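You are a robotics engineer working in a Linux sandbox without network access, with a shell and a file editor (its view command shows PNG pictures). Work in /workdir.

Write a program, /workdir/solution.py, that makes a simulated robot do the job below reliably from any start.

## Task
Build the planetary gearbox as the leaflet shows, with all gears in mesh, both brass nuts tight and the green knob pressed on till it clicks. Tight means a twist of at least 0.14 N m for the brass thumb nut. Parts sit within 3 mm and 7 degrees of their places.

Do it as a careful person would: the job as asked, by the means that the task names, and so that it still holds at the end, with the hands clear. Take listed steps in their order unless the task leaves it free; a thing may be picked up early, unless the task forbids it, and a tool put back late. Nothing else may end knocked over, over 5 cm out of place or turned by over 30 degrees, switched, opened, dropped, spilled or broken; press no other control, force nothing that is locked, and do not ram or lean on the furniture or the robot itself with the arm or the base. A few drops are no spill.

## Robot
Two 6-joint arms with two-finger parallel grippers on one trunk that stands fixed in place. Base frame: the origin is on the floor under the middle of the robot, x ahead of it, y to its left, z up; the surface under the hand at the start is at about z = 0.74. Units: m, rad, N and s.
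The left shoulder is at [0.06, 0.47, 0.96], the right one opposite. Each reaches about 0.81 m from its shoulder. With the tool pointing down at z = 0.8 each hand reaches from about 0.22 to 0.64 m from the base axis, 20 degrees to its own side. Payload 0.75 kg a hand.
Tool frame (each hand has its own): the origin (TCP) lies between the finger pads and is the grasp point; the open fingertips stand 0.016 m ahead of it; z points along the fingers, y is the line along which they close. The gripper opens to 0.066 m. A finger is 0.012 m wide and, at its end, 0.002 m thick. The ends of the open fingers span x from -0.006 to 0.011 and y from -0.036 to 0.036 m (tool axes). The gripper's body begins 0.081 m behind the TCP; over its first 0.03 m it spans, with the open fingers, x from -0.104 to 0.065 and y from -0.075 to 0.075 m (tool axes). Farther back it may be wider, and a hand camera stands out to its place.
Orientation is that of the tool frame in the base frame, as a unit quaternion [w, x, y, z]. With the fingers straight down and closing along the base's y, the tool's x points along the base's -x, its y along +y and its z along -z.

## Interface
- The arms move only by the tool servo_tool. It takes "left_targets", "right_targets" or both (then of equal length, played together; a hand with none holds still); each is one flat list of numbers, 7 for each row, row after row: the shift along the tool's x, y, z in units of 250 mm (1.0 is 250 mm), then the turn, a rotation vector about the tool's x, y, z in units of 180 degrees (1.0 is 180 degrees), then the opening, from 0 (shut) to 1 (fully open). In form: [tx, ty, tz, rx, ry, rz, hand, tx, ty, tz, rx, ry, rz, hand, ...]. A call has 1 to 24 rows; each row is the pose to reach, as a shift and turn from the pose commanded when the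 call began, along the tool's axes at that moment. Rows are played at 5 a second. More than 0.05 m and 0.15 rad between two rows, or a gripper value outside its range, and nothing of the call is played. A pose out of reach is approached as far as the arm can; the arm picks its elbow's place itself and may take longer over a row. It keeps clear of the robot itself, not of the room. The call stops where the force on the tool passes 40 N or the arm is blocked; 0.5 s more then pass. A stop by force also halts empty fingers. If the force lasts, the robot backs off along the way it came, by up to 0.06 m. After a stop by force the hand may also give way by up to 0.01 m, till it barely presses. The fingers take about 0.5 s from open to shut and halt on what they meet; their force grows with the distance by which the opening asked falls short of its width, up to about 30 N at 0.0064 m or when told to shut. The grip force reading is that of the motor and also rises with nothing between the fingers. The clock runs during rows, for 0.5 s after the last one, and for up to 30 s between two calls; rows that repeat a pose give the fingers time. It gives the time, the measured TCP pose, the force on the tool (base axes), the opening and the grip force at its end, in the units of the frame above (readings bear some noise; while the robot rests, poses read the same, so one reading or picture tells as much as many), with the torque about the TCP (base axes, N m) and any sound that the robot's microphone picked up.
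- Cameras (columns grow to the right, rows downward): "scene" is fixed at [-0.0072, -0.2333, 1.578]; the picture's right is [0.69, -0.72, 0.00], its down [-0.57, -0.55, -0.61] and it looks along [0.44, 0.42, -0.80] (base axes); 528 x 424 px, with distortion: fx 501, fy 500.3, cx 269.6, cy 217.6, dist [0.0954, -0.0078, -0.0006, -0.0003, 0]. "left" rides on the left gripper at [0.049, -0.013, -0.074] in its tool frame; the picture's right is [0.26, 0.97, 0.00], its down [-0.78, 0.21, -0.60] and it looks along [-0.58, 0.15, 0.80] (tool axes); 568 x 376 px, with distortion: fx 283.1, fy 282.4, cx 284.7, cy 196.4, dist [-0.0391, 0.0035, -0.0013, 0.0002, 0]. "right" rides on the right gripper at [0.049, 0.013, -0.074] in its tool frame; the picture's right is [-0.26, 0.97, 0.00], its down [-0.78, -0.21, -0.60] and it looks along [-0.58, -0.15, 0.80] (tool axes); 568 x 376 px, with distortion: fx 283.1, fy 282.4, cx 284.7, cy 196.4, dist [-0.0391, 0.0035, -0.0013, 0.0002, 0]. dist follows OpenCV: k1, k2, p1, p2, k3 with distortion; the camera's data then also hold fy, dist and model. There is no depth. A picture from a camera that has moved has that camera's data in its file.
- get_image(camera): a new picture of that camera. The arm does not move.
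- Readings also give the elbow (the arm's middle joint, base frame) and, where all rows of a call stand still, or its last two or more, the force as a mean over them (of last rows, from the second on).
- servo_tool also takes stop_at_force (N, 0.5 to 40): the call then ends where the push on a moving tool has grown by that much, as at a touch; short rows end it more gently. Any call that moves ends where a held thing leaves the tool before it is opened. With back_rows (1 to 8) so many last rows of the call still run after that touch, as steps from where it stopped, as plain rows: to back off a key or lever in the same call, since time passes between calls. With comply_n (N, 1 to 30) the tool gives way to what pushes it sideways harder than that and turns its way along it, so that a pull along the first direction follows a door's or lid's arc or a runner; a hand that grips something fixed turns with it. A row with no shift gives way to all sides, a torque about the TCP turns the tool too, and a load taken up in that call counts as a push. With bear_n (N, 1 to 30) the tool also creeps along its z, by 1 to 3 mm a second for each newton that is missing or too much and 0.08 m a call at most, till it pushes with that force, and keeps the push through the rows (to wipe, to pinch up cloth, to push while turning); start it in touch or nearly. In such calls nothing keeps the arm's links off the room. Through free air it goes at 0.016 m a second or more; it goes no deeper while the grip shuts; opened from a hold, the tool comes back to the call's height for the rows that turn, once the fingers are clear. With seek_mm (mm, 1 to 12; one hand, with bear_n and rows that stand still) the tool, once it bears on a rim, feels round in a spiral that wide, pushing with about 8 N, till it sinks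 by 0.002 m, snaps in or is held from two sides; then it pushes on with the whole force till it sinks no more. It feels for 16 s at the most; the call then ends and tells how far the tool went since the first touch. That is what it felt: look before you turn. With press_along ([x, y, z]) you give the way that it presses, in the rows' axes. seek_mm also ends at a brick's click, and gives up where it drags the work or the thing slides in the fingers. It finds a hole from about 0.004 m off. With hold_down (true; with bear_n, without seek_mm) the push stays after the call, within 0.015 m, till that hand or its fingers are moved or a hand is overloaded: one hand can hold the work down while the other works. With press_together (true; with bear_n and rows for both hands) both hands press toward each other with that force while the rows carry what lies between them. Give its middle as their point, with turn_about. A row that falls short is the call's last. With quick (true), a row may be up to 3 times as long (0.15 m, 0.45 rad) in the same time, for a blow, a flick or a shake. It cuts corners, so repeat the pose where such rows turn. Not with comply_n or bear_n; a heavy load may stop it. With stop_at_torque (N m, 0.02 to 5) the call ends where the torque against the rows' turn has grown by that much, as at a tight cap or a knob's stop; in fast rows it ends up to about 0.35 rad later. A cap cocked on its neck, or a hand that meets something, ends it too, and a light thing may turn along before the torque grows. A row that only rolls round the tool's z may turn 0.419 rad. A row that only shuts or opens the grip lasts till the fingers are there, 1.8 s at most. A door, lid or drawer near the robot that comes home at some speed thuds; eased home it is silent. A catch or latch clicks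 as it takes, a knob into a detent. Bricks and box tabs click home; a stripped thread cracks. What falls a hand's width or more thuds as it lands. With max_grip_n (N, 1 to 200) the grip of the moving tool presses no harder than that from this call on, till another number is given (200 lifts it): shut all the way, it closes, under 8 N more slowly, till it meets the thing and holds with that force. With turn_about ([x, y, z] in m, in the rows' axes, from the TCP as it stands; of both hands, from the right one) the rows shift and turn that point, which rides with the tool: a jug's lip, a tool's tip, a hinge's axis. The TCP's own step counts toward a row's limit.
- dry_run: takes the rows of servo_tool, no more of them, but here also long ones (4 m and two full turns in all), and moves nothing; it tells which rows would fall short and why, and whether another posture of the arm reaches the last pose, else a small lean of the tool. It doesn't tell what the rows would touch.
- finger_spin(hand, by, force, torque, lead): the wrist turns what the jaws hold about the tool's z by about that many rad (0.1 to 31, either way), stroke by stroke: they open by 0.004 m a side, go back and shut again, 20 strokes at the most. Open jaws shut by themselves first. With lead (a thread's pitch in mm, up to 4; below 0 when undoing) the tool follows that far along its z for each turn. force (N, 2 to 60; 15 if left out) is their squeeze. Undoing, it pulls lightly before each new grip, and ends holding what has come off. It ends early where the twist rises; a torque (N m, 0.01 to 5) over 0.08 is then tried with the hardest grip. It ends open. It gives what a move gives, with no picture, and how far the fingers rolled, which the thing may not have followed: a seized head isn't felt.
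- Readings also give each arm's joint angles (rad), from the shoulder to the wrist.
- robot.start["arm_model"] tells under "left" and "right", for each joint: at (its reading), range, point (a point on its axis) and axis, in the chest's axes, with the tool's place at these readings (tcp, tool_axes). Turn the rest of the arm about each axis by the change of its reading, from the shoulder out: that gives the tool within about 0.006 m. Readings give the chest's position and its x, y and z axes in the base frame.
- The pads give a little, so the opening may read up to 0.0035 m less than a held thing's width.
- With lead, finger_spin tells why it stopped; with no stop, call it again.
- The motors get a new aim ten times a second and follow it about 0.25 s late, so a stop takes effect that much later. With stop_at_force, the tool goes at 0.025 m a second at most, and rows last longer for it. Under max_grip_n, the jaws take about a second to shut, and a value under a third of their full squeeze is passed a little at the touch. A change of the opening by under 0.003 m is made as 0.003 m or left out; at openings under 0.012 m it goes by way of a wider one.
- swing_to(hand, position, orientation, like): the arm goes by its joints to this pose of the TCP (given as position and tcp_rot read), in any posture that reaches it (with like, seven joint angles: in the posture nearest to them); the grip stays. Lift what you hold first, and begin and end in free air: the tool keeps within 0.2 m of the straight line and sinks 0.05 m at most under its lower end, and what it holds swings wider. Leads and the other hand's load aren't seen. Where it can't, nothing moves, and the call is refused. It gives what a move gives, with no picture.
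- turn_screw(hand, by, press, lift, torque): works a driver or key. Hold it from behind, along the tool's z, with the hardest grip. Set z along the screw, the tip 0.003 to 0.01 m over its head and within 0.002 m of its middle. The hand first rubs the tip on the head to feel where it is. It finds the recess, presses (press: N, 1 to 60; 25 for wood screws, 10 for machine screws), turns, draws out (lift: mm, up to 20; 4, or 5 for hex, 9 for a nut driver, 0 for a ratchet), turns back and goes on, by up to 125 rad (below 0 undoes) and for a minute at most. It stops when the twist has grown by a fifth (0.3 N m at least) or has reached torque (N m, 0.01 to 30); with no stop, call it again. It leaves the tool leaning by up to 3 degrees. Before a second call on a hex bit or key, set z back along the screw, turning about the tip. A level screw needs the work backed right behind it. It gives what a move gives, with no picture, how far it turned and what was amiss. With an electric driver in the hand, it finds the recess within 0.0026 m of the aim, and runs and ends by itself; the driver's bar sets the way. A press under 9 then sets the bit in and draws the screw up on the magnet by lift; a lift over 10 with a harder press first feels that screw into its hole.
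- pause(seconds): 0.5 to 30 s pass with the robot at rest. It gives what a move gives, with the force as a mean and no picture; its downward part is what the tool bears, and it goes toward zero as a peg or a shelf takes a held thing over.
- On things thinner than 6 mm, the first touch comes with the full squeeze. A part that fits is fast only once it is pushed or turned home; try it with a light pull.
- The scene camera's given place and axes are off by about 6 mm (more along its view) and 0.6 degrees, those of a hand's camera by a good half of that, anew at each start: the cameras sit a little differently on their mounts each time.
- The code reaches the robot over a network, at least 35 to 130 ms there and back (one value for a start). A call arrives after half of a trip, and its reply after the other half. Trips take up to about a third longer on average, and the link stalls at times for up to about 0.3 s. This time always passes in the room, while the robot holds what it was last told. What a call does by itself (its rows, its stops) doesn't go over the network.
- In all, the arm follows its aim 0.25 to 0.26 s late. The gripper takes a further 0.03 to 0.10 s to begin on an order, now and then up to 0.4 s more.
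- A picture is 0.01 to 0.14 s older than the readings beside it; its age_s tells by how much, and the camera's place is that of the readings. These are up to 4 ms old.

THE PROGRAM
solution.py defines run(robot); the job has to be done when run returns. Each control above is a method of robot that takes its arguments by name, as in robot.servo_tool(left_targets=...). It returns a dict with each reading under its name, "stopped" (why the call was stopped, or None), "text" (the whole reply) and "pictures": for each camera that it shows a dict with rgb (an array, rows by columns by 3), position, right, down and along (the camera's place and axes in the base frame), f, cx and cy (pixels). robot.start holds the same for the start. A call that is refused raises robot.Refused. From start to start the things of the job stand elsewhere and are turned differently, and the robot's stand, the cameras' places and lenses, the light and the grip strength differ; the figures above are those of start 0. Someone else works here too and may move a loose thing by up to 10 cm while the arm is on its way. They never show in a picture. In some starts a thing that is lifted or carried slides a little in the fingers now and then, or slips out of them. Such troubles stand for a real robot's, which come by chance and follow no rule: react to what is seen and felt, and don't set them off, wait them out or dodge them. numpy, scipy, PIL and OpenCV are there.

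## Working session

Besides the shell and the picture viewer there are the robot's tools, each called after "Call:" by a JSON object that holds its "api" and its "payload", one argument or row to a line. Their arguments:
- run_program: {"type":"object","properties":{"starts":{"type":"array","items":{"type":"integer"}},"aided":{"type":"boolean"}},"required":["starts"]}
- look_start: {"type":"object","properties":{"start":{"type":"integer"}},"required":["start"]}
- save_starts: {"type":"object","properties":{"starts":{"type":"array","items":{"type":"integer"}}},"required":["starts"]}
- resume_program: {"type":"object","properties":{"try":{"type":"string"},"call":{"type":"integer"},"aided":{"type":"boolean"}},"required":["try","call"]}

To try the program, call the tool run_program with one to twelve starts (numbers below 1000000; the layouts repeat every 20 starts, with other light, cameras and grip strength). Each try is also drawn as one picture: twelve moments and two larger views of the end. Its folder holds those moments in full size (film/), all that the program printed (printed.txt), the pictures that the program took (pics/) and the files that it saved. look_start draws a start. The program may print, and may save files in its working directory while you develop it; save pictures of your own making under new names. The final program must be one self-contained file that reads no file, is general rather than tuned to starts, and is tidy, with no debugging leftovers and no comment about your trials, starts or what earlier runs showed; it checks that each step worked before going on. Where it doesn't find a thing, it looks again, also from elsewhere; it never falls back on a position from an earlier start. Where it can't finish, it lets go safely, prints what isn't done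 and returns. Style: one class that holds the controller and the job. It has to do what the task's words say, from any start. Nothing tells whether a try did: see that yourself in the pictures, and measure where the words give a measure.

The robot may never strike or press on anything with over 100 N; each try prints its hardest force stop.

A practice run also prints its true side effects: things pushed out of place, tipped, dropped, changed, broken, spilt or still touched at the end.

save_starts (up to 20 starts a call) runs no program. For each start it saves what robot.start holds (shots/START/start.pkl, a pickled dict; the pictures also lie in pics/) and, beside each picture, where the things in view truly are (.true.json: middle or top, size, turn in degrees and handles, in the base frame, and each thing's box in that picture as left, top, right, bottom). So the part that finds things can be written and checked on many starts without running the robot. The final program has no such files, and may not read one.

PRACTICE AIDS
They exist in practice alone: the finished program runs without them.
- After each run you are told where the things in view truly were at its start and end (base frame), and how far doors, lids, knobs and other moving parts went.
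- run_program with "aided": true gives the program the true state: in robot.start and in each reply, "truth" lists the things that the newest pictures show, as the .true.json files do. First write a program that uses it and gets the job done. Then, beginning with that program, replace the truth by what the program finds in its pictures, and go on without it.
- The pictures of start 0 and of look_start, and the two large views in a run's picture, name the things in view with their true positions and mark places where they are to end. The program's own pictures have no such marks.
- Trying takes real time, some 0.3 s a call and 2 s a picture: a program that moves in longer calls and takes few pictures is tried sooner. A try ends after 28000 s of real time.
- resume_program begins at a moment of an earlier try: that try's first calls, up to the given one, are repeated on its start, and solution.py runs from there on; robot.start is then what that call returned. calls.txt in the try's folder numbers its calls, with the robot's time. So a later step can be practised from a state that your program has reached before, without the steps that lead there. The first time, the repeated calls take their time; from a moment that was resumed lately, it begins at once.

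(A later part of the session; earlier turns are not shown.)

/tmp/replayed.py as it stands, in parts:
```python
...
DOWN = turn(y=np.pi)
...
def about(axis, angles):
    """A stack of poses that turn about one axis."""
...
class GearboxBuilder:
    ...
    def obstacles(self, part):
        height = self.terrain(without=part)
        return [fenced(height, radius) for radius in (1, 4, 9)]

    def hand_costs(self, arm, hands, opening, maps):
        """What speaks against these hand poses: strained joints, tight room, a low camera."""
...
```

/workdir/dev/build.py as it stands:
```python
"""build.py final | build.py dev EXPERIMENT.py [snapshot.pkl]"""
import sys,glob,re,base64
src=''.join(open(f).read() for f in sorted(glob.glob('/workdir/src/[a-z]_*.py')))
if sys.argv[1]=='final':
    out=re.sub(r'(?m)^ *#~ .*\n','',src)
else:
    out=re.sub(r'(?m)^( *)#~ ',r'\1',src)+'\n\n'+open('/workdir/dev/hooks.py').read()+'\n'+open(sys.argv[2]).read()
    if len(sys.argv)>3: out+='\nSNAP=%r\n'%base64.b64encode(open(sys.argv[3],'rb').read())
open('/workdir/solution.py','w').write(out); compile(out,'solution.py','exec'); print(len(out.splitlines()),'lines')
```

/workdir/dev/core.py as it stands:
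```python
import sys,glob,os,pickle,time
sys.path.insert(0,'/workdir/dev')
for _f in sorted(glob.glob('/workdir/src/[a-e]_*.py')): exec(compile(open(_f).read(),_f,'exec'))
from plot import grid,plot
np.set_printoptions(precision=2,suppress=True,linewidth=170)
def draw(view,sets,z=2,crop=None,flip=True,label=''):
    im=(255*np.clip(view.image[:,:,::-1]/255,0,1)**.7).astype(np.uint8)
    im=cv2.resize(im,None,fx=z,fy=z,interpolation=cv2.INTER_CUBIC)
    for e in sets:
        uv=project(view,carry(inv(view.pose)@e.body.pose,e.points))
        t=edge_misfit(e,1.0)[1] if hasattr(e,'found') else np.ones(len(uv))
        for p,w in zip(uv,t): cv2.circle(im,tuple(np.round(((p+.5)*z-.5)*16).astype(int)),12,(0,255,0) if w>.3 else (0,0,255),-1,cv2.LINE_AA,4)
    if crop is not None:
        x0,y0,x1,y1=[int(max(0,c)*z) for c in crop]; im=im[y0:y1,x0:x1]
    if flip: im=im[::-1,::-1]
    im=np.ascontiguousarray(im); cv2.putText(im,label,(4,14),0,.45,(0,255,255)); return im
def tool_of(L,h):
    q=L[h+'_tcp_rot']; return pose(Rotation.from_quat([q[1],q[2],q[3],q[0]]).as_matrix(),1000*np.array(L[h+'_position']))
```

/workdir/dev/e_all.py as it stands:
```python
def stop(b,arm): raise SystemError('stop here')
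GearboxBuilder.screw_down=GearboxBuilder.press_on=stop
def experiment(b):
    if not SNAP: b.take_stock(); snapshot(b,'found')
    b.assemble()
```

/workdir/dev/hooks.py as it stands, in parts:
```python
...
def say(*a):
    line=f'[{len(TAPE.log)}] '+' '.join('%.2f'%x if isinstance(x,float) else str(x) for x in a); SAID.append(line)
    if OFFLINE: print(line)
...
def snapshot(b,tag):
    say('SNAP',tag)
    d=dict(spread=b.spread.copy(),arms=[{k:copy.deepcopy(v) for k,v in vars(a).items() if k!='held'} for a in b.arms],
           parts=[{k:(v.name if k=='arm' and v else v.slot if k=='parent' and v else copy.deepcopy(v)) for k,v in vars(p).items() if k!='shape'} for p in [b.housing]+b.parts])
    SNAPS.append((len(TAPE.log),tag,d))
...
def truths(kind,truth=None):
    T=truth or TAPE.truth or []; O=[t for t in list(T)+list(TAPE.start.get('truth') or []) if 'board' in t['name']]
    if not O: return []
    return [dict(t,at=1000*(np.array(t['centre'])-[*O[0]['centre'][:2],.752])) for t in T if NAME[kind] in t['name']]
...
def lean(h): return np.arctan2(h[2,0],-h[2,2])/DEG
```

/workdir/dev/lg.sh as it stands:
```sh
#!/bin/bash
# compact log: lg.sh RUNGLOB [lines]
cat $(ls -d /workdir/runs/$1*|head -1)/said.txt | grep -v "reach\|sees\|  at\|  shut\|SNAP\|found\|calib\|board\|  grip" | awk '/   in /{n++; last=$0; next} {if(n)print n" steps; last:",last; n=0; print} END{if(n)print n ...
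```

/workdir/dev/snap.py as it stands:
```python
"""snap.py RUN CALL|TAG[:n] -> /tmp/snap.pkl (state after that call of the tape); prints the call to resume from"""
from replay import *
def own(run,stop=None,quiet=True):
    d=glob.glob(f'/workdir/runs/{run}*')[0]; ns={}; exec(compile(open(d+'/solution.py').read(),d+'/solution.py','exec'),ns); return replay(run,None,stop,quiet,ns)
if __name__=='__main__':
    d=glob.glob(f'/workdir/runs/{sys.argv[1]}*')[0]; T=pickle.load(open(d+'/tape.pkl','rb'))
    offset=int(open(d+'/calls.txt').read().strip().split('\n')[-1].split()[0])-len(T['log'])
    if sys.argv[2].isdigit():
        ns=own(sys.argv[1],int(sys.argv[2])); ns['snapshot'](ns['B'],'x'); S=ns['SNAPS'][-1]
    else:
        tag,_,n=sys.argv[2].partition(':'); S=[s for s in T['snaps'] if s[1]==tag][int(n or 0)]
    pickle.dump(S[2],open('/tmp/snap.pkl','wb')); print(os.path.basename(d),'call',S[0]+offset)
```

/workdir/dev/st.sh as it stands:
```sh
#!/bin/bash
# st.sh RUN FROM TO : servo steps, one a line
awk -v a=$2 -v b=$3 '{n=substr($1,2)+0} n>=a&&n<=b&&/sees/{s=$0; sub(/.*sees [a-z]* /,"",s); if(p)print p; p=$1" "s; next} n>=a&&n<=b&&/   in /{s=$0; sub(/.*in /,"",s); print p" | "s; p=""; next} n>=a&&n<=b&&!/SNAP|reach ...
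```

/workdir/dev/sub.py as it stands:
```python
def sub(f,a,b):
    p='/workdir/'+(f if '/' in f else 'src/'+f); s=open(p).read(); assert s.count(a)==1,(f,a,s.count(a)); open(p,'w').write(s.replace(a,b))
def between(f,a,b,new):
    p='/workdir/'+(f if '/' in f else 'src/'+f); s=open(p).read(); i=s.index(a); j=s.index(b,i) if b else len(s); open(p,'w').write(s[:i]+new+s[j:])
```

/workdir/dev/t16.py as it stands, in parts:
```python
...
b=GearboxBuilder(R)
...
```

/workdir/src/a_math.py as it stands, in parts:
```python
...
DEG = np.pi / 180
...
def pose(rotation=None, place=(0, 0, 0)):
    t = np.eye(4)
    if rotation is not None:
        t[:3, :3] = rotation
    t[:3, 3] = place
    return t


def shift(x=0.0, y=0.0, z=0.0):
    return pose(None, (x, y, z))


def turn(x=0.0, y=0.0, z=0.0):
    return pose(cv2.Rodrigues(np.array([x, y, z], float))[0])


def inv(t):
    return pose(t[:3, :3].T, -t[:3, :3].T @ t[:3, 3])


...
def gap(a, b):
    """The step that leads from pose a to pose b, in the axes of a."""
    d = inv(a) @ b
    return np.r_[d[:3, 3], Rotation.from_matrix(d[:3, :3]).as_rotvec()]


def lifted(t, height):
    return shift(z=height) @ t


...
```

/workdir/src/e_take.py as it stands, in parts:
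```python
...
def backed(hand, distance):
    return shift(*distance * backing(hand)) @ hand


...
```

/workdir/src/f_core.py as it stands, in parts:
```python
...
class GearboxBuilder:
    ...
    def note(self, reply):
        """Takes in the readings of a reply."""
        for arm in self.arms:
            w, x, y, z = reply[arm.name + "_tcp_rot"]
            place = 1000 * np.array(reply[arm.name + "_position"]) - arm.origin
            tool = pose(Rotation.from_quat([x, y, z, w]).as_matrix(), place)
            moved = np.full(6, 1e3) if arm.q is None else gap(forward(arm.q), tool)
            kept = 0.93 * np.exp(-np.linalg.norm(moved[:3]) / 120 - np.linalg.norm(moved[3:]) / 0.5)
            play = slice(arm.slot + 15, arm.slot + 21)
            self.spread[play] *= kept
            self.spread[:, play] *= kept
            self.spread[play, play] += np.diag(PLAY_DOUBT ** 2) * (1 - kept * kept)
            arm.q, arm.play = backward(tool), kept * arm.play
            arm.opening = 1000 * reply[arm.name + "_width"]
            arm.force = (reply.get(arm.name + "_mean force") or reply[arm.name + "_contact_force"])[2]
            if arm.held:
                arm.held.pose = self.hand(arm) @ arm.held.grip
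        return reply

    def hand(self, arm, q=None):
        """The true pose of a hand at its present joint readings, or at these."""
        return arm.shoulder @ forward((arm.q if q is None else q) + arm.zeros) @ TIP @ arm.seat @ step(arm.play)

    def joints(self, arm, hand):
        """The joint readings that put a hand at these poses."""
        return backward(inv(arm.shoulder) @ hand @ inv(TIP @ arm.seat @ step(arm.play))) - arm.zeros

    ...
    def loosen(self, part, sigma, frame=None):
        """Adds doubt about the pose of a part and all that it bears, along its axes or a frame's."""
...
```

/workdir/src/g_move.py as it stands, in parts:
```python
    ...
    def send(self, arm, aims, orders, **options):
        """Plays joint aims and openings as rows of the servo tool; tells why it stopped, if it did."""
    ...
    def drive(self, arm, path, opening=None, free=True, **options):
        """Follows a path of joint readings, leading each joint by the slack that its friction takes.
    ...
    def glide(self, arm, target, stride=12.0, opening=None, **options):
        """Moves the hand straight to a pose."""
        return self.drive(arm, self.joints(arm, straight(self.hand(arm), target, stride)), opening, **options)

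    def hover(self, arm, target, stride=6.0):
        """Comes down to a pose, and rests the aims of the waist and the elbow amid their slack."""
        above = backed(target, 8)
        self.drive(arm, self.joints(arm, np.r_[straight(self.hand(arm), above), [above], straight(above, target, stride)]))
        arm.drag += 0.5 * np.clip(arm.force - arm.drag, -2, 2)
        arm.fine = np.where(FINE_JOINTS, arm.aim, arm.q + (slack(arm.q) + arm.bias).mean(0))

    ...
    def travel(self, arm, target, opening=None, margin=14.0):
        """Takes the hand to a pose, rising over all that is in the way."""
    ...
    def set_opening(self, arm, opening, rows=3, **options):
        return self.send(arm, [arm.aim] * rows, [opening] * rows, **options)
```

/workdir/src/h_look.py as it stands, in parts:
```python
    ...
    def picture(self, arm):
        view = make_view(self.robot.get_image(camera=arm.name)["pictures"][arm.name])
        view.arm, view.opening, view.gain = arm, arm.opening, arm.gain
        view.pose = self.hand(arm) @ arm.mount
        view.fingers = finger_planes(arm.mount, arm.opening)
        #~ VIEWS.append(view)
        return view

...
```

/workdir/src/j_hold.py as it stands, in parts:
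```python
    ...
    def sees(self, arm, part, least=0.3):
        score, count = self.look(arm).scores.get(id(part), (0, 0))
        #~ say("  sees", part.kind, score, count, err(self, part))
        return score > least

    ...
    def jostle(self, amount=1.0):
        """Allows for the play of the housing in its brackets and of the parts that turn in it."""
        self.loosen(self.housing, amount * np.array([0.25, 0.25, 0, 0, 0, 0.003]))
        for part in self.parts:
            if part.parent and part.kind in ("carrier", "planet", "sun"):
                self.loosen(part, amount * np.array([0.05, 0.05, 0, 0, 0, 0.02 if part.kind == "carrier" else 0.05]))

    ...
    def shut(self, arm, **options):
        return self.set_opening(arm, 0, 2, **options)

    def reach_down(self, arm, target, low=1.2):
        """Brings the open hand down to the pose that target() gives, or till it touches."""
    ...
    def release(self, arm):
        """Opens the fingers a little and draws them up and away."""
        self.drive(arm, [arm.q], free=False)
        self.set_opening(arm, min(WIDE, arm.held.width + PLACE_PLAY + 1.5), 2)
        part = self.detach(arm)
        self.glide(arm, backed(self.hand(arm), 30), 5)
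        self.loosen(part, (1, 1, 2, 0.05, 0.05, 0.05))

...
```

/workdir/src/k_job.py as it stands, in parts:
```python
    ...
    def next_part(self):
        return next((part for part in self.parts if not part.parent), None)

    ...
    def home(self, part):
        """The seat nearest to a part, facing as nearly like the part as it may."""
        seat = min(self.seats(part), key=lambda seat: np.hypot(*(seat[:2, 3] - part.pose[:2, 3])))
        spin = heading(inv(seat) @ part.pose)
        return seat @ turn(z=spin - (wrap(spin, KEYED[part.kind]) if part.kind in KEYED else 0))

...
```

Call:
{"api": "run_program", "payload": {
  "starts": [100,105],
  "aided": true
}}

```text
start 100: the program ran to its end; ended at 1240 s after 851 calls; force stops 0; side effects: gear nut1 is still touched; picture: runs/025_start100/film.png
truly, at the start (base frame, m): black ball bearing middle [0.417, 0.338, 0.756], turned -141.0 degrees; teal planet carrier middle [0.385, 0.493, 0.753], turned -149.0 degrees; steel planet axle middle [0.465, 0.373, 0.764], turned -114.0 degrees; orange planet gear middle [0.333, 0.175, 0.753], turned 175.0 degrees; steel planet axle middle [0.354, 0.391, 0.764], turned 77.0 degrees; orange planet gear middle [0.445, -0.005, 0.759], turned -90.0 degrees; steel planet axle middle [0.489, 0.478, 0.764], turned -87.0 degrees; orange planet gear middle [0.445, -0.06, 0.759], turned -90.0 degrees; grey ring gear middle [0.542, 0.365, 0.759], turned -90.0 degrees; yellow sun gear middle [0.441, -0.171, 0.762], turned -170.0 degrees; white gearbox cover middle [0.565, -0.018, 0.758], turned -117.0 degrees; brass thumb nut middle [0.336, 0.219, 0.746], turned 175.0 degrees; brass thumb nut middle [0.352, -0.02, 0.758], turned -16.0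 degrees; green drive knob middle [0.359, -0.086, 0.759], turned -1.0 degrees; black gearbox housing middle [0.48, 0.17, 0.779], turned -90.0 degrees; gearbox kit board middle [0.48, 0.17, 0.75], turned -90.0 degrees
truly, at the end (base frame, m): teal planet carrier middle [0.484, 0.178, 0.767], turned -36.0 degrees; orange planet gear middle [0.491, 0.144, 0.783], turned 58.0 degrees; orange planet gear middle [0.449, 0.175, 0.783], turned 26.0 degrees; grey ring gear middle [0.479, 0.172, 0.783], turned 90.0 degrees; yellow sun gear middle [0.479, 0.172, 0.792], turned -84.0 degrees; white gearbox cover middle [0.479, 0.172, 0.796], turned -90.0 degrees; brass thumb nut middle [0.336, 0.219, 0.746], turned 175.0 degrees; brass thumb nut middle [0.479, 0.11, 0.811], turned -25.0 degrees; green drive knob middle [0.359, -0.085, 0.759], turned -1.0 degrees; black gearbox housing middle [0.479, 0.172, 0.779], turned -90.0 degrees; gearbox kit board middle [0.48, 0.171, 0.75], turned -90.0 degrees; leaflet middle [0.769, 0.218, 0.873], turned -89.0 degrees
Trying again: the bearing is not seen in its place.
y", line 1966, in stop
    def stop(b,arm): raise SystemError('stop here')
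                     ^^^^^^^^^^^^^^^^^^^^^^^^^^^^^^
SystemError: stop here

calls 851 cpu 161

start 105: the program ran to its end; ended at 1120 s after 694 calls; force stops 0; side effects: gear nut0 is still touched; picture: runs/025_start105/film.png
truly, at the start (base frame, m): black ball bearing middle [0.55, 0.358, 0.756], turned -19.0 degrees; teal planet carrier middle [0.473, 0.386, 0.76], turned 11.0 degrees; steel planet axle middle [0.529, 0.312, 0.764], turned -135.0 degrees; orange planet gear middle [0.468, 0.193, 0.759], turned 90.0 degrees; steel planet axle middle [0.48, 0.244, 0.764], turned 34.0 degrees; orange planet gear middle [0.495, -0.105, 0.759], turned -90.0 degrees; steel planet axle middle [0.395, 0.139, 0.752], turned -123.0 degrees; orange planet gear middle [0.495, -0.16, 0.759], turned -90.0 degrees; grey ring gear middle [0.632, 0.265, 0.759], turned 177.0 degrees; yellow sun gear middle [0.412, -0.235, 0.775], turned 13.0 degrees; white gearbox cover middle [0.617, -0.134, 0.758], turned 151.0 degrees; brass thumb nut middle [0.361, 0.033, 0.746], turned -164.0 degrees; brass thumb nut middle [0.432, -0.115, 0.758], turned -90.0 degrees; green drive knob middle [0.423, -0.172, 0.759], turned 173.0 degrees; black gearbox housing middle [0.53, 0.07, 0.779], turned -90.0 degrees; gearbox kit board middle [0.53, 0.07, 0.75], turned -90.0 degrees
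truly, at the end (base frame, m): orange planet gear middle [0.551, 0.047, 0.783], turned -10.0 degrees; orange planet gear middle [0.502, 0.063, 0.783], turned -160.0 degrees; grey ring gear middle [0.531, 0.069, 0.783], turned 90.0 degrees; yellow sun gear middle [0.531, 0.069, 0.792], turned 169.0 degrees; white gearbox cover middle [0.531, 0.069, 0.796], turned 90.0 degrees; brass thumb nut middle [0.531, 0.132, 0.811], turned -153.0 degrees; brass thumb nut middle [0.432, -0.115, 0.758], turned -90.0 degrees; green drive knob middle [0.423, -0.172, 0.759], turned 173.0 degrees; black gearbox housing middle [0.53, 0.07, 0.779], turned -90.0 degrees; gearbox kit board middle [0.53, 0.07, 0.75], turned -90.0 degrees; leaflet middle [0.823, 0.044, 0.873], turned -90.0 degrees; blue cloth middle [0.714, 0.515, 0.763], its own corners [[0.637, 0.538, 0.741], [0.644, 0.426, 0.747], [0.791, 0.549, 0.741], [0.698, 0.576, 0.758]], 21% lying open
Trying again: the bearing is not seen in its place.
y", line 1966, in stop
    def stop(b,arm): raise SystemError('stop here')
                     ^^^^^^^^^^^^^^^^^^^^^^^^^^^^^^
SystemError: stop here

calls 694 cpu 114
```

```bash
cd /workdir
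for r in 025_start100 025_start105; do dev/lg.sh $r 300 | grep -v "inspect\|place 0\|File\|~~\|  *b\.\|self\." | sed 's/steps; last://; s/ err .*tilt/ t/' | cut -c1-95; echo; done
```

```text
[56] == bearing left 15.00 0.21 True [0.05 0.38 5.05]
10  [89] in [ 0.71 -0.41] 0.83 -0.00 tilt 8.47 F 6.49 3
[93] left [-0.71 0.16 0.53 2.46 7.38 -0. ] t 8/0
[93] TROUBLE the bearing is not seen in its place
[98] left [ 0.31 -0.04 -0.2 0.52 -0.34 0. ] t 1/0
[102] == carrier left 19.49 0.28 True [16.78 0. 9.51]
9  [136] in [-0.12 0.1 ] 0.40 0.00 tilt 0.42 F 0.59 0
[140] left [-0.08 -0.19 0.26 0.47 0.91 -0. ] t 1/0
[144] == axle left 15.00 0.21 True [-0.52 -0.38 14.59]
8  [176] in [-0.28 0.15] 0.10 -0.00 tilt 1.60 F 1.96 1
[180] left [ 0.38 -0.72 -1.48 -1.32 -1.57 -0. ] t 2/0
[184] == axle left 15.00 0.21 True [-0.65 0.04 14.59]
11  [220] in [ 0.78 -0.84] -0.15 0.02 tilt 1.73 F -0.12 0
[224] left [ 1.56 0.19 -0.31 -0.24 -3.31 0. ] t 4/0
[228] == axle left 15.00 0.21 True [-0.19 -0.62 14.59]
6  [256] in [ 0.88 -0.68] 0.51 0.01 tilt 1.40 F -2.51 0
[260] left [-1.24 -0.69 -1.11 -0.33 2.75 -0. ] t 3/0
[264] == planet left 15.00 0.21 True [ 0.56 -0.32 5.59]
12  [307] in [-0.01 0.25] -1.15 -0.25 tilt 1.87 F -0.58 0
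[311] left [ 0.38 0.14 -1.75 -1.34 -0.86 0.08] t 2/0
[316] == planet left 25.00 0.32 True [ 0.53 -0.91 5.73]
11  [357] in [0.16 0.2 ] -0.62 -0.17 tilt 0.98 F 0.26 0
[361] left [-0.13 0.01 -1.36 0.76 1.06 0.3 ] t 1/0
[365] == planet left 2.97 0.33 True [-1.06 0. 3.73]
10  [400] in [-0.32 0.4 ] 0.47 -1.05 tilt 0.63 F 0.70 0
[404] left [-0.79 0.2 -0.47 -0.3 -1.3 1.09] t 1/0
[408] teeth [0.2 0.83 0.58]
[412] == ring left 15.00 0.21 True [ 28.46 -39.52 4.59]
18  [462] in [-0.46 0.26] 0.74 0.05 tilt 1.22 F 4.44 3
[466] left [ 0.68 -0.06 0.25 -0.1 0.24 0.01] t 0/0
[472] == sun right 1.46 3.03 False [-0.43 -1.17 27.83]
[484] place 2.89 False [ -45. -160. 1.] 30.72
[498] == sun left 15.00 0.21 True [-0.11 -0.64 27.59]
11  [540] in [ 0.5 -0.6] 0.37 0.28 tilt 1.90 F -2.33 0
[544] left [-0.09 0.73 -0.56 0.72 0.06 -0.53] t 1/0
[550] == cover right 35.00 3.42 False [-1.42 -1.42 8.13]
[563] place 2.96 False [ -17. -176. 1.] 35.12
[579] == cover left 20.00 0.23 True [-0.85 -0.85 7.71]
15  [625] in [0.13 0.17] 0.33 0.04 tilt 1.11 F 1.51 0
[629] left [ 0.08 0. -0.05 0.41 -0.03 0.16] t 0/0
[633] == nut left 15.00 0.21 True [ 0.09 -0.64 6.09]
98  [851] in [0.04 0.19] 5.26 0.01 tilt 3.29 F 6.48 9
[851] Traceback (most recent call last):
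 experiment(B)
 def stop(b,arm): raise SystemError('stop here')
 ^^^^^^^^^^^^^^^^^^^^^^^^^^^^^^
SystemError: stop here


[57] == bearing left 15.00 0.20 True [ 0.03 -0.39 5.05]
8  [87] in [-0.44 0.9 ] 2.84 -0.00 tilt 7.12 F 3.35 3
[91] left [ 0.61 -0.94 3.12 -8.19 -5.28 0. ] t 10/10
[91] TROUBLE the bearing is not seen in its place
[97] left [ 0.73 -0.77 2.12 -7.24 -7.34 0. ] t 10/10
[97] == bearing left 19.73 2.01 True [ 0.04 -0.09 5.91]
9  [129] in [-0.35 0.18] 0.53 -0.00 tilt 1.38 F 1.92 1
[133] left [ 0.49 -0.21 0.56 -0.91 -0.81 0. ] t 1/0
[137] == carrier left 15.00 0.20 True [ -8.18 -14.16 9.59]
7  [166] in [0.64 0.13] 0.50 -0.00 tilt 0.09 F -0.33 0
[170] left [-0.28 0.57 -1.15 -0.09 0.75 0. ] t 1/0
[174] == axle left 15.00 0.20 True [ 0.19 0.62 14.59]
7  [203] in [-0.79 0.77] 0.38 -0.00 tilt 0.68 F -1.05 0
[207] left [-0.73 0.35 -0.18 0.88 1.27 -0. ] t 2/0
[211] == axle left 15.00 0.20 True [-0.31 -0.57 14.59]
9  [243] in [-0.01 0.72] -0.13 -0.00 tilt 1.41 F 0.06 0
[247] left [-1.27 0.85 0.42 1.9 3.25 -0. ] t 4/0
[251] == axle left 20.00 0.26 True [ 0.84 0.15 14.65]
10  [287] in [0.27 1.73] 0.65 -0.02 tilt 4.65 F 4.75 3
[291] left [ 0.02 -1. -2.39 -4.65 0.32 0. ] t 5/0
[298] == planet right 40.00 0.82 True [0. 1.61 6.08]
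11  [338] in [0.38 0.03] -0.24 0.71 tilt 1.47 F -0.17 0
[342] left [-0.17 -0.03 -1.11 -0.36 1.17 -0.53] t 2/0
[347] == planet right 40.00 1.61 True [ 1.39 -0.8 6.08]
[360] place 1.09 True [ 20.27 -23.38 26.05] 40.64
12  [388] in [-0.13 0.2 ] -0.05 -3.80 tilt 1.49 F 0.64 0
[392] left [-0.11 -0.3 0.04 0.97 0.98 4.31] t 2/0
[399] == planet left 15.00 0.20 True [0.32 0.56 5.59]
11  [436] in [ 0.34 -0.33] 0.07 1.57 tilt 0.56 F -0.85 0
[440] left [-0.14 -0.51 -0.38 -0.19 1.4 -1.59] t 1/0
[445] teeth [1.08 0.14 0.31]
[450] == ring left 15.00 0.21 True [-40.26 27.4 4.59]
20  [506] in [-0.73 0.46] 0.97 -0.38 tilt 0.81 F 3.42 3
[510] left [ 0.74 -0.18 0.47 -0.03 0.5 0.28] t 0/0
[515] == sun right 40.00 1.18 True [-0.55 -1.51 28.08]
10  [549] in [-0.5 0.05] -0.86 -0.21 tilt 0.33 F 0.81 0
[553] left [ 0.12 0.46 -2.04 0.56 0.4 -0.22] t 1/0
[559] == cover right 25.00 5.14 False [ 1.05 -1.05 7.83]
[573] place 5.01 False [ 25. -183. 1.] 24.68
[586] == cover right -40.00 2.41 True [1.59 1.59 8.32]
[598] place 1.58 True [ 0.12 -0.33 41.06] -40.03
13  [626] in [-0.12 0.15] -0.02 -0.09 tilt 0.02 F 0.52 0
[630] left [-0.08 0.19 -0.11 0.14 -0.18 0.12] t 0/0
[635] == nut left 35.00 6.26 False [0. 0. 8.5]
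[650] place 5.14 False [ 9. 263.5 11.23] -54.74
[665] == nut left -34.70 1.31 True [ 2.05 -0.03 7.07]
7  [694] in [ 0.04 -0.13] 5.60 0.00 tilt 1.94 F 3.12 3
[694] Traceback (most recent call last):
 experiment(B)
 def stop(b,arm): raise SystemError('stop here')
 ^^^^^^^^^^^^^^^^^^^^^^^^^^^^^^
SystemError: stop here
```

```bash
cd /workdir && cat > dev/e_nut.py <<'EOF'
def nut(b,p):
    t=min(truths('nut'),key=lambda t:np.linalg.norm(t['at']-p.pose[:3,3])); return f"true {t['at'].round(0)} yaw {t['yaw']} tilt {t['tilt']} est {gap(b.home(p),p.pose)[:3].round(1)}"
def experiment(b):
    p=b.next_part(); arm=p.arm; say('hand',lean(b.hand(arm)),arm.q)
    b.release(arm); b.sees(arm,p); say('released',nut(b,p))
    az=np.arange(0,360,10)*DEG
    def at(a): return shift(*b.home(p)[:2,3],p.pose[2,3]+6)@turn(z=a)@DOWN
    a=min(az,key=lambda a:abs(b.joints(arm,at(a))[5]+1.0))
    b.travel(arm,backed(at(a),25),30); b.sees(arm,p); b.reach_down(arm,lambda:at(a)); b.sees(arm,p); snapshot(b,'ready')
    for k in range(7):
        r=b.note(b.robot.finger_spin(hand=arm.name,by=6.28,force=15,torque=0.2,lead=1.0))
        say([l for l in r['text'].split('\n') if not l.startswith(('left','right','chest','time'))],r['stopped'],r[arm.name+'_position'],r[arm.name+'_wrist_torque'],arm.q[5])
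        b.loosen(p,(0,0,1,0,0,0)); b.sees(arm,p); say('spun',nut(b,p))
EOF
python dev/snap.py 025_start100 "in nut" && python dev/build.py dev dev/e_nut.py /tmp/snap.pkl
```

```text
025_start100 call 851
1980 lines
```

Call:
{"api": "resume_program", "payload": {
  "try": "025_start100",
  "call": 851,
  "aided": true
}}

```text
start 100: the program ran to its end; ended at 1435 s after 26 calls; force stops 0; side effects: gear nut1 is still touched; picture: runs/026_start100/film.png
truly, at the start (base frame, m): black ball bearing middle [0.417, 0.338, 0.756], turned -141.0 degrees; teal planet carrier middle [0.385, 0.493, 0.753], turned -149.0 degrees; steel planet axle middle [0.465, 0.373, 0.764], turned -114.0 degrees; orange planet gear middle [0.333, 0.175, 0.753], turned 175.0 degrees; steel planet axle middle [0.354, 0.391, 0.764], turned 77.0 degrees; orange planet gear middle [0.445, -0.005, 0.759], turned -90.0 degrees; steel planet axle middle [0.489, 0.478, 0.764], turned -87.0 degrees; orange planet gear middle [0.445, -0.06, 0.759], turned -90.0 degrees; grey ring gear middle [0.542, 0.365, 0.759], turned -90.0 degrees; yellow sun gear middle [0.441, -0.171, 0.762], turned -170.0 degrees; white gearbox cover middle [0.565, -0.018, 0.758], turned -117.0 degrees; brass thumb nut middle [0.336, 0.219, 0.746], turned 175.0 degrees; brass thumb nut middle [0.352, -0.02, 0.758], turned -16.0 degrees; green drive knob middle [0.359, -0.086, 0.759], turned -1.0 degrees; black gearbox housing middle [0.48, 0.17, 0.779], turned -90.0 degrees; gearbox kit board middle [0.48, 0.17, 0.75], turned -90.0 degrees
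truly, at the end (base frame, m): teal planet carrier middle [0.484, 0.177, 0.767], turned -36.0 degrees; steel planet axle middle [0.491, 0.143, 0.78], turned 76.0 degrees; orange planet gear middle [0.491, 0.144, 0.783], turned 57.0 degrees; orange planet gear middle [0.497, 0.195, 0.783], turned 87.0 degrees; orange planet gear middle [0.45, 0.175, 0.783], turned 26.0 degrees; grey ring gear middle [0.479, 0.171, 0.783], turned 90.0 degrees; yellow sun gear middle [0.479, 0.171, 0.792], turned -84.0 degrees; white gearbox cover middle [0.479, 0.171, 0.796], turned -90.0 degrees; brass thumb nut middle [0.336, 0.219, 0.746], turned 175.0 degrees; brass thumb nut middle [0.479, 0.109, 0.811], turned 118.0 degrees; green drive knob middle [0.359, -0.085, 0.759], turned -1.0 degrees; black gearbox housing middle [0.48, 0.171, 0.779], turned -90.0 degrees; gearbox kit board middle [0.48, 0.171, 0.75], turned -90.0 degrees; leaflet middle [0.769, 0.218, 0.873], turned -89.0 degrees
calls 26 cpu 6
```

```bash
cd /workdir && grep -v "reach\|sees" runs/026*/said.txt | cut -c1-420
```

```text
[0] hand -4.01 [-0.72  0.85  1.02  0.03  1.28 -2.38]
[4] released true [ -1. -61.  59.] yaw -25.0 tilt 0 est [ 0.2 -0.3  4.8]
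[12] SNAP ready
[13] ['fingers rolled: 3.718', 'strokes: 5', 'stopped: the arm has no room for the strokes'] the arm has no room for the strokes [0.4749, 0.1059, 0.8275] [-0.08, 0.11, 0.13] 2.91
[14] spun true [ -1. -61.  59.] yaw 129.0 tilt 0 est [ 0.1 -0.8  5.8]
[15] ['fingers rolled: 0.07', 'strokes: 3', 'stopped: the arm has no room for the strokes'] the arm has no room for the strokes [0.4745, 0.1055, 0.8265] [-0.27, -0.44, 0.01] 2.73
[16] spun true [ -1. -61.  59.] yaw 126.0 tilt 0 est [ 0.1 -0.7  6.1]
[17] ['fingers rolled: 0.052', 'strokes: 3', 'stopped: the arm has no room for the strokes'] the arm has no room for the strokes [0.4753, 0.1056, 0.827] [-0.15, 0.06, 0.08] 3.03
[18] spun true [ -1. -62.  59.] yaw 124.0 tilt 0 est [ 0.1 -0.7  6. ]
[19] ['fingers rolled: 0.052', 'strokes: 3', 'stopped: the arm has no room for the strokes'] the arm has no room for the strokes [0.4752, 0.1045, 0.8281] [-0.11, -0.08, -0.02] 3.06
[20] spun true [ -1. -62.  59.] yaw 123.0 tilt 0 est [ 0.2 -0.7  5.9]
[21] ['fingers rolled: 0.052', 'strokes: 3', 'stopped: the arm has no room for the strokes'] the arm has no room for the strokes [0.4758, 0.1042, 0.8294] [0.13, 0.25, 0.15] 2.72
[22] spun true [ -1. -62.  59.] yaw 121.0 tilt 0 est [ 0.2 -0.8  6. ]
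[23] ['fingers rolled: 0.052', 'strokes: 3', 'stopped: the arm has no room for the strokes'] the arm has no room for the strokes [0.4761, 0.1039, 0.8303] [-0.4, -0.3, 0.06] 2.59
[24] spun true [ -1. -62.  59.] yaw 119.0 tilt 0 est [ 0.2 -0.8  6.3]
[25] ['fingers rolled: 0.052', 'strokes: 3', 'stopped: the arm has no room for the strokes'] the arm has no room for the strokes [0.4763, 0.1034, 0.8308] [-0.28, -0.03, 0.05] 3.06
[26] spun true [ -1. -62.  59.] yaw 118.0 tilt 0 est [ 0.2 -0.8  6. ]
```

```bash
cd /workdir && PYTHONPATH=dev python - <<'EOF'
from sub import *
sub('src/f_core.py','''            arm.force = (''','''            arm.twist = reply[arm.name + "_wrist_torque"][2]
            arm.force = (''')
open('src/j_nuts.py','w').write('''
    # ------------------------------------------------------------ screwing and pressing

    def easy_run(self, arm, hands, maps):
        """The longest unbroken run of these hand poses that an arm can follow with ease."""
        costs = self.hand_costs(arm, hands, 32, maps)
        smooth = np.r_[True, np.abs(np.diff(self.joints(arm, hands), axis=0)).max(1) < 0.3]
        ends = np.flatnonzero(np.r_[True, ~((costs < 2.4) & smooth), True])
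        k = np.diff(ends).argmax()
        return hands[ends[k]:ends[k + 1] - 1]

    def stroke_round(self, nut):
        """The arm with the longest clockwise stroke round a nut, and its hand poses about the origin."""
        centre, maps, strokes = shift(*self.home(nut)[:3, 3]), self.obstacles(nut), []
        for arm in self.arms:
            for lean in np.arange(-45, 46, 5) * DEG:
                hands = shift(z=8) @ about(2, -np.arange(0, 660, 6) * DEG) @ DOWN @ turn(y=lean) @ shift(z=2)
                run = inv(centre) @ self.easy_run(arm, centre @ hands, maps)[:46]
                strokes.append((len(run) - 6 * abs(lean), arm, run))
        return max(strokes, key=lambda stroke: stroke[0])[1:]
''')
open('dev/e_nut.py','w').write('''def nut(b,p):
    t=min(truths('nut'),key=lambda t:np.linalg.norm(t['at']-p.pose[:3,3])); return f"true {t['at'].round(0)} yaw {t['yaw']} tilt {t['tilt']} est {gap(b.home(p),p.pose)[:3].round(1)}"
def experiment(b):
    p=b.next_part(); arm=p.arm; say('hand',lean(b.hand(arm)),arm.q)
    b.release(arm); b.sees(arm,p); say('released',nut(b,p))
    arm,S=b.stroke_round(p); say('stroke',arm.name,len(S)*6-6,lean(S[0]))
    def at(): return shift(*b.home(p)[:2,3],p.pose[2,3])@S
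    b.travel(arm,backed(at()[0],25),30); b.sees(arm,p); b.reach_down(arm,lambda:at()[0]); b.sees(arm,p); snapshot(b,'ready')
    for k in range(N):
        b.shut(arm); o=arm.opening; t0=arm.twist; h0=b.hand(arm)
        st=b.drive(arm,b.joints(arm,at()[1:]),free=False,**OPT); t1=arm.twist; h1=b.hand(arm); f=arm.force; o1=arm.opening
        b.set_opening(arm,30,2)
        b.drive(arm,b.joints(arm,lifted(at()[::-1],3))); b.hover(arm,at()[0])
        b.loosen(p,(0,0,.5,0,0,0)); b.jostle(); b.sees(arm,p); say('spun',st,o,o1,'tw',t0,t1,'F',f,gap(at()[0],h0)[:3].round(1),gap(at()[-1],h1)[:3].round(1),nut(b,p))
N=10;OPT={}
''')
EOF
python dev/build.py dev dev/e_nut.py /tmp/snap.pkl
```

```text
2003 lines
```

Call:
{"api": "resume_program", "payload": {
  "try": "025_start100",
  "call": 851,
  "aided": true
}}

```text
start 100: the program ran to its end; ended at 1547 s after 110 calls; force stops 0; side effects: none; picture: runs/027_start100/film.png
truly, at the start (base frame, m): black ball bearing middle [0.417, 0.338, 0.756], turned -141.0 degrees; teal planet carrier middle [0.385, 0.493, 0.753], turned -149.0 degrees; steel planet axle middle [0.465, 0.373, 0.764], turned -114.0 degrees; orange planet gear middle [0.333, 0.175, 0.753], turned 175.0 degrees; steel planet axle middle [0.354, 0.391, 0.764], turned 77.0 degrees; orange planet gear middle [0.445, -0.005, 0.759], turned -90.0 degrees; steel planet axle middle [0.489, 0.478, 0.764], turned -87.0 degrees; orange planet gear middle [0.445, -0.06, 0.759], turned -90.0 degrees; grey ring gear middle [0.542, 0.365, 0.759], turned -90.0 degrees; yellow sun gear middle [0.441, -0.171, 0.762], turned -170.0 degrees; white gearbox cover middle [0.565, -0.018, 0.758], turned -117.0 degrees; brass thumb nut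 middle [0.336, 0.219, 0.746], turned 175.0 degrees; brass thumb nut middle [0.352, -0.02, 0.758], turned -16.0 degrees; green drive knob middle [0.359, -0.086, 0.759], turned -1.0 degrees; black gearbox housing middle [0.48, 0.17, 0.779], turned -90.0 degrees; gearbox kit board middle [0.48, 0.17, 0.75], turned -90.0 degrees
truly, at the end (base frame, m): teal planet carrier middle [0.485, 0.177, 0.767], turned -36.0 degrees; orange planet gear middle [0.492, 0.144, 0.783], turned 56.0 degrees; orange planet gear middle [0.498, 0.196, 0.783], turned 88.0 degrees; orange planet gear middle [0.45, 0.175, 0.783], turned 27.0 degrees; grey ring gear middle [0.48, 0.172, 0.783], turned 90.0 degrees; yellow sun gear middle [0.48, 0.172, 0.792], turned -85.0 degrees; white gearbox cover middle [0.48, 0.172, 0.796], turned -90.0 degrees; brass thumb nut middle [0.336, 0.219, 0.746], turned 175.0 degrees; brass thumb nut middle [0.48, 0.109, 0.805], turned -48.0 degrees; green drive knob middle [0.359, -0.085, 0.759], turned -1.0 degrees; black gearbox housing middle [0.48, 0.171, 0.779], turned -90.0 degrees; gearbox kit board middle [0.48, 0.171, 0.75], turned -90.0 degrees; leaflet middle [0.769, 0.218, 0.873], turned -89.0 degrees
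calls 110 cpu 9
```

```bash
cd /workdir && grep -v "  reach\|sees" runs/027*/said.txt | tr -s ' ' | cut -c1-220
```

```text
[0] hand -4.01 [-0.72 0.85 1.02 0.03 1.28 -2.38]
[4] released true [ -1. -61. 59.] yaw -25.0 tilt 0 est [ 0.3 -0.6 5.2]
[4] stroke left 270 -0.00
[11] SNAP ready
[21] spun None 19.40 19.40 tw 0.01 0.04 F -8.60 [ 0.9 -0.1 -1. ] [ 0.4 -0.1 -0.6] true [ 0. -62. 59.] yaw 67.0 tilt 0 est [ 0.3 -0.8 5.1]
[31] spun None 19.40 19.40 tw -0.03 0.03 F -4.71 [ 0.1 -0.2 0. ] [-0.3 -0.2 0.7] true [ 0. -62. 58.] yaw 158.0 tilt 0 est [ 0.3 -0.6 4.2]
[41] spun None 19.40 19.40 tw -0.03 0.07 F -9.48 [ 0.1 0.1 -1.6] [-0.5 -0.7 -1. ] true [ 0. -63. 57.] yaw -111.0 tilt 0 est [ 0.3 -0.6 3.6]
[51] spun None 19.40 19.40 tw 0.00 0.06 F -6.56 [-0.1 0.1 1.5] [-0.9 -0.8 2.5] true [ -1. -62. 56.] yaw -21.0 tilt 0 est [ 0.5 -0.8 3.4]
[61] spun None 19.40 19.40 tw 0.00 0.04 F -8.59 [-0.1 0.2 -1.1] [-0.4 -0.5 -0.8] true [ 0. -62. 56.] yaw 70.0 tilt 0 est [ 0.5 -0.7 2.4]
[71] spun None 19.40 19.40 tw -0.05 0.07 F -8.77 [-0.5 0.5 -1.6] [-0.7 -0.5 -1.2] true [ 0. -62. 55.] yaw 161.0 tilt 0 est [ 0.7 -0.7 1.8]
[81] spun None 19.40 19.40 tw 0.02 -0.01 F -7.97 [0.8 0.2 0.1] [-0. -0.6 0.6] true [ -1. -63. 54.] yaw -109.0 tilt 0 est [ 0.8 -0.8 1.4]
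[91] spun None 19.40 19.10 tw -0.01 0.01 F -7.36 [-0.2 0.1 2.7] [-0.9 -0.9 3. ] true [ -1. -62. 53.] yaw -18.0 tilt 0 est [ 1. -1.1 1.2]
[94] STOP left stopped in row 6 (left hand): the held thing left the tool; the commanded pose is now the measured one []
[100] spun stopped in row 6 (left hand): the held thing left the tool; the commanded pose is now the measured one 19.10 0.00 tw -0.01 -0.03 F -0.90 [ 1.8 0.6 -1.3] [ 3.1 6.8 -6.6] true [ 0. -62. 53.] yaw -48.0 tilt 0 est
[110] spun None 0.00 0.00 tw 0.03 0.00 F -4.36 [ 2.8 0.7 -6.4] [-1.6 1.3 -5.9] true [ 0. -62. 53.] yaw -48.0 tilt 0 est [ 0.6 -1.1 1. ]
```

```bash
cd /workdir && python dev/snap.py 027 91 && cat > dev/e_nut2.py <<'EOF'
def nut(b,p):
    t=min(truths('nut'),key=lambda t:np.linalg.norm(t['at']-p.pose[:3,3])); return f"true {t['at'].round(0)} yaw {t['yaw']} est {gap(b.home(p),p.pose)[:3].round(1)}"
def experiment(b):
    p=b.next_part(); arm,S=b.stroke_round(p); S=lifted(S,-2.5)
    def at(): return shift(*b.home(p)[:3,3])@S
    b.reach_down(arm,lambda:at()[0]); b.shut(arm)
    for k in range(16):
        aim=arm.aim+[0,0,0,0,0,4*DEG]
        st=b.send(arm,[aim]*3,[0]*3); r=TAPE.log[-1][2]; b.picture(arm)
        say(k,st,arm.opening,r['left_grasp_force'],'tw',arm.twist,'lag',(arm.aim-arm.q)[5]/DEG,gap(at()[0],b.hand(arm))[:3].round(1),nut(b,p),[l for l in r['text'].split('\n') if 'sound' in l])
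        if st: break
    b.set_opening(arm,30); b.glide(arm,backed(b.hand(arm),30))
EOF
python dev/build.py dev dev/e_nut2.py /tmp/snap.pkl
```

```text
end of tape
027_start100 call 942
2000 lines
```

Call:
{"api": "resume_program", "payload": {
  "try": "027_start100",
  "call": 942,
  "aided": true
}}

```text
start 100: the program ran to its end; ended at 1523 s after 39 calls; force stops 0; side effects: none; picture: runs/028_start100/film.png
truly, at the start (base frame, m): black ball bearing middle [0.417, 0.338, 0.756], turned -141.0 degrees; teal planet carrier middle [0.385, 0.493, 0.753], turned -149.0 degrees; steel planet axle middle [0.465, 0.373, 0.764], turned -114.0 degrees; orange planet gear middle [0.333, 0.175, 0.753], turned 175.0 degrees; steel planet axle middle [0.354, 0.391, 0.764], turned 77.0 degrees; orange planet gear middle [0.445, -0.005, 0.759], turned -90.0 degrees; steel planet axle middle [0.489, 0.478, 0.764], turned -87.0 degrees; orange planet gear middle [0.445, -0.06, 0.759], turned -90.0 degrees; grey ring gear middle [0.542, 0.365, 0.759], turned -90.0 degrees; yellow sun gear middle [0.441, -0.171, 0.762], turned -170.0 degrees; white gearbox cover middle [0.565, -0.018, 0.758], turned -117.0 degrees; brass thumb nut middle [0.336, 0.219, 0.746], turned 175.0 degrees; brass thumb nut middle [0.352, -0.02, 0.758], turned -16.0 degrees; green drive knob middle [0.359, -0.086, 0.759], turned -1.0 degrees; black gearbox housing middle [0.48, 0.17, 0.779], turned -90.0 degrees; gearbox kit board middle [0.48, 0.17, 0.75], turned -90.0 degrees
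truly, at the end (base frame, m): teal planet carrier middle [0.483, 0.177, 0.767], turned -36.0 degrees; steel planet axle middle [0.491, 0.144, 0.78], turned 77.0 degrees; orange planet gear middle [0.491, 0.144, 0.783], turned 58.0 degrees; orange planet gear middle [0.496, 0.196, 0.783], turned 87.0 degrees; steel planet axle middle [0.497, 0.196, 0.78], turned 136.0 degrees; orange planet gear middle [0.449, 0.175, 0.783], turned 26.0 degrees; grey ring gear middle [0.479, 0.171, 0.783], turned 90.0 degrees; yellow sun gear middle [0.479, 0.171, 0.792], turned -84.0 degrees; white gearbox cover middle [0.479, 0.171, 0.796], turned -90.0 degrees; brass thumb nut middle [0.336, 0.219, 0.746], turned 175.0 degrees; brass thumb nut middle [0.479, 0.109, 0.805], turned -48.0 degrees; green drive knob middle [0.358, -0.085, 0.759], turned -1.0 degrees; black gearbox housing middle [0.479, 0.171, 0.779], turned -90.0 degrees; gearbox kit board middle [0.48, 0.171, 0.75], turned -90.0 degrees; leaflet middle [0.769, 0.218, 0.873], turned -89.0 degrees
calls 39 cpu 1
```

```bash
cd /workdir && grep -v "  reach\|sees" runs/028*/said.txt | tr -s ' ' | cut -c1-220
```

```text
[7] 0 None 19.10 32.70 tw 0.11 lag 0.27 [-0.8 0.1 1.1] true [ -1. -62. 53.] yaw -21.0 est [ 1. -1.1 1.2] []
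[9] 1 None 19.10 32.90 tw 0.12 lag 0.52 [-0.8 0.1 1.2] true [ -1. -62. 53.] yaw -25.0 est [ 1. -1.1 1.2] []
[11] 2 None 19.10 32.80 tw 0.12 lag 0.34 [-0.7 -0.1 0.9] true [ -1. -62. 53.] yaw -29.0 est [ 1. -1.1 1.2] []
[13] 3 None 19.10 32.70 tw 0.16 lag 0.48 [-0.8 -0.1 0.9] true [ -1. -62. 53.] yaw -33.0 est [ 1. -1.1 1.2] []
[15] 4 None 19.10 33.20 tw 0.19 lag 0.54 [-0.9 -0.2 0.9] true [ -1. -62. 53.] yaw -36.0 est [ 1. -1.1 1.2] []
[17] 5 None 19.40 33.00 tw 0.18 lag 0.69 [-1.2 -0.2 1.3] true [ -1. -62. 53.] yaw -37.0 est [ 1. -1.1 1.2] []
[19] 6 None 19.10 32.90 tw 0.14 lag 0.70 [-1.3 -0.3 1.3] true [ -1. -62. 53.] yaw -38.0 est [ 1. -1.1 1.2] []
[21] 7 None 19.10 33.10 tw 0.14 lag 0.72 [-1.5 -0.4 1.3] true [ -1. -62. 53.] yaw -41.0 est [ 1. -1.1 1.2] []
[23] 8 None 19.10 32.80 tw 0.19 lag 1.08 [-1.5 -0.5 1.2] true [ -1. -62. 53.] yaw -43.0 est [ 1. -1.1 1.2] []
[25] 9 None 19.10 32.70 tw 0.22 lag 0.94 [-1.7 -0.6 1.2] true [ -1. -62. 53.] yaw -44.0 est [ 1. -1.1 1.2] []
[27] 10 None 19.10 33.30 tw 0.26 lag 1.46 [-1.5 -0.7 1.3] true [ -1. -62. 53.] yaw -46.0 est [ 1. -1.1 1.2] []
[29] 11 None 19.10 33.30 tw 0.21 lag 1.21 [-1.4 -0.7 1.5] true [ -1. -62. 53.] yaw -47.0 est [ 1. -1.1 1.2] []
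[31] 12 None 19.40 33.40 tw 0.23 lag 1.25 [-1.7 -1.1 1.7] true [ -1. -62. 53.] yaw -47.0 est [ 1. -1.1 1.2] []
[33] 13 None 19.40 33.10 tw 0.30 lag 1.19 [-2. -1.6 1.6] true [ -1. -62. 53.] yaw -48.0 est [ 1. -1.1 1.2] []
[35] 14 None 19.60 32.70 tw 0.29 lag 0.93 [-2.2 -2.2 1.4] true [ -1. -62. 53.] yaw -48.0 est [ 1. -1.1 1.2] []
[37] 15 None 19.40 33.50 tw 0.24 lag 1.05 [-2.3 -2.6 1.3] true [ -1. -62. 54.] yaw -48.0 est [ 1. -1.1 1.2] []
```

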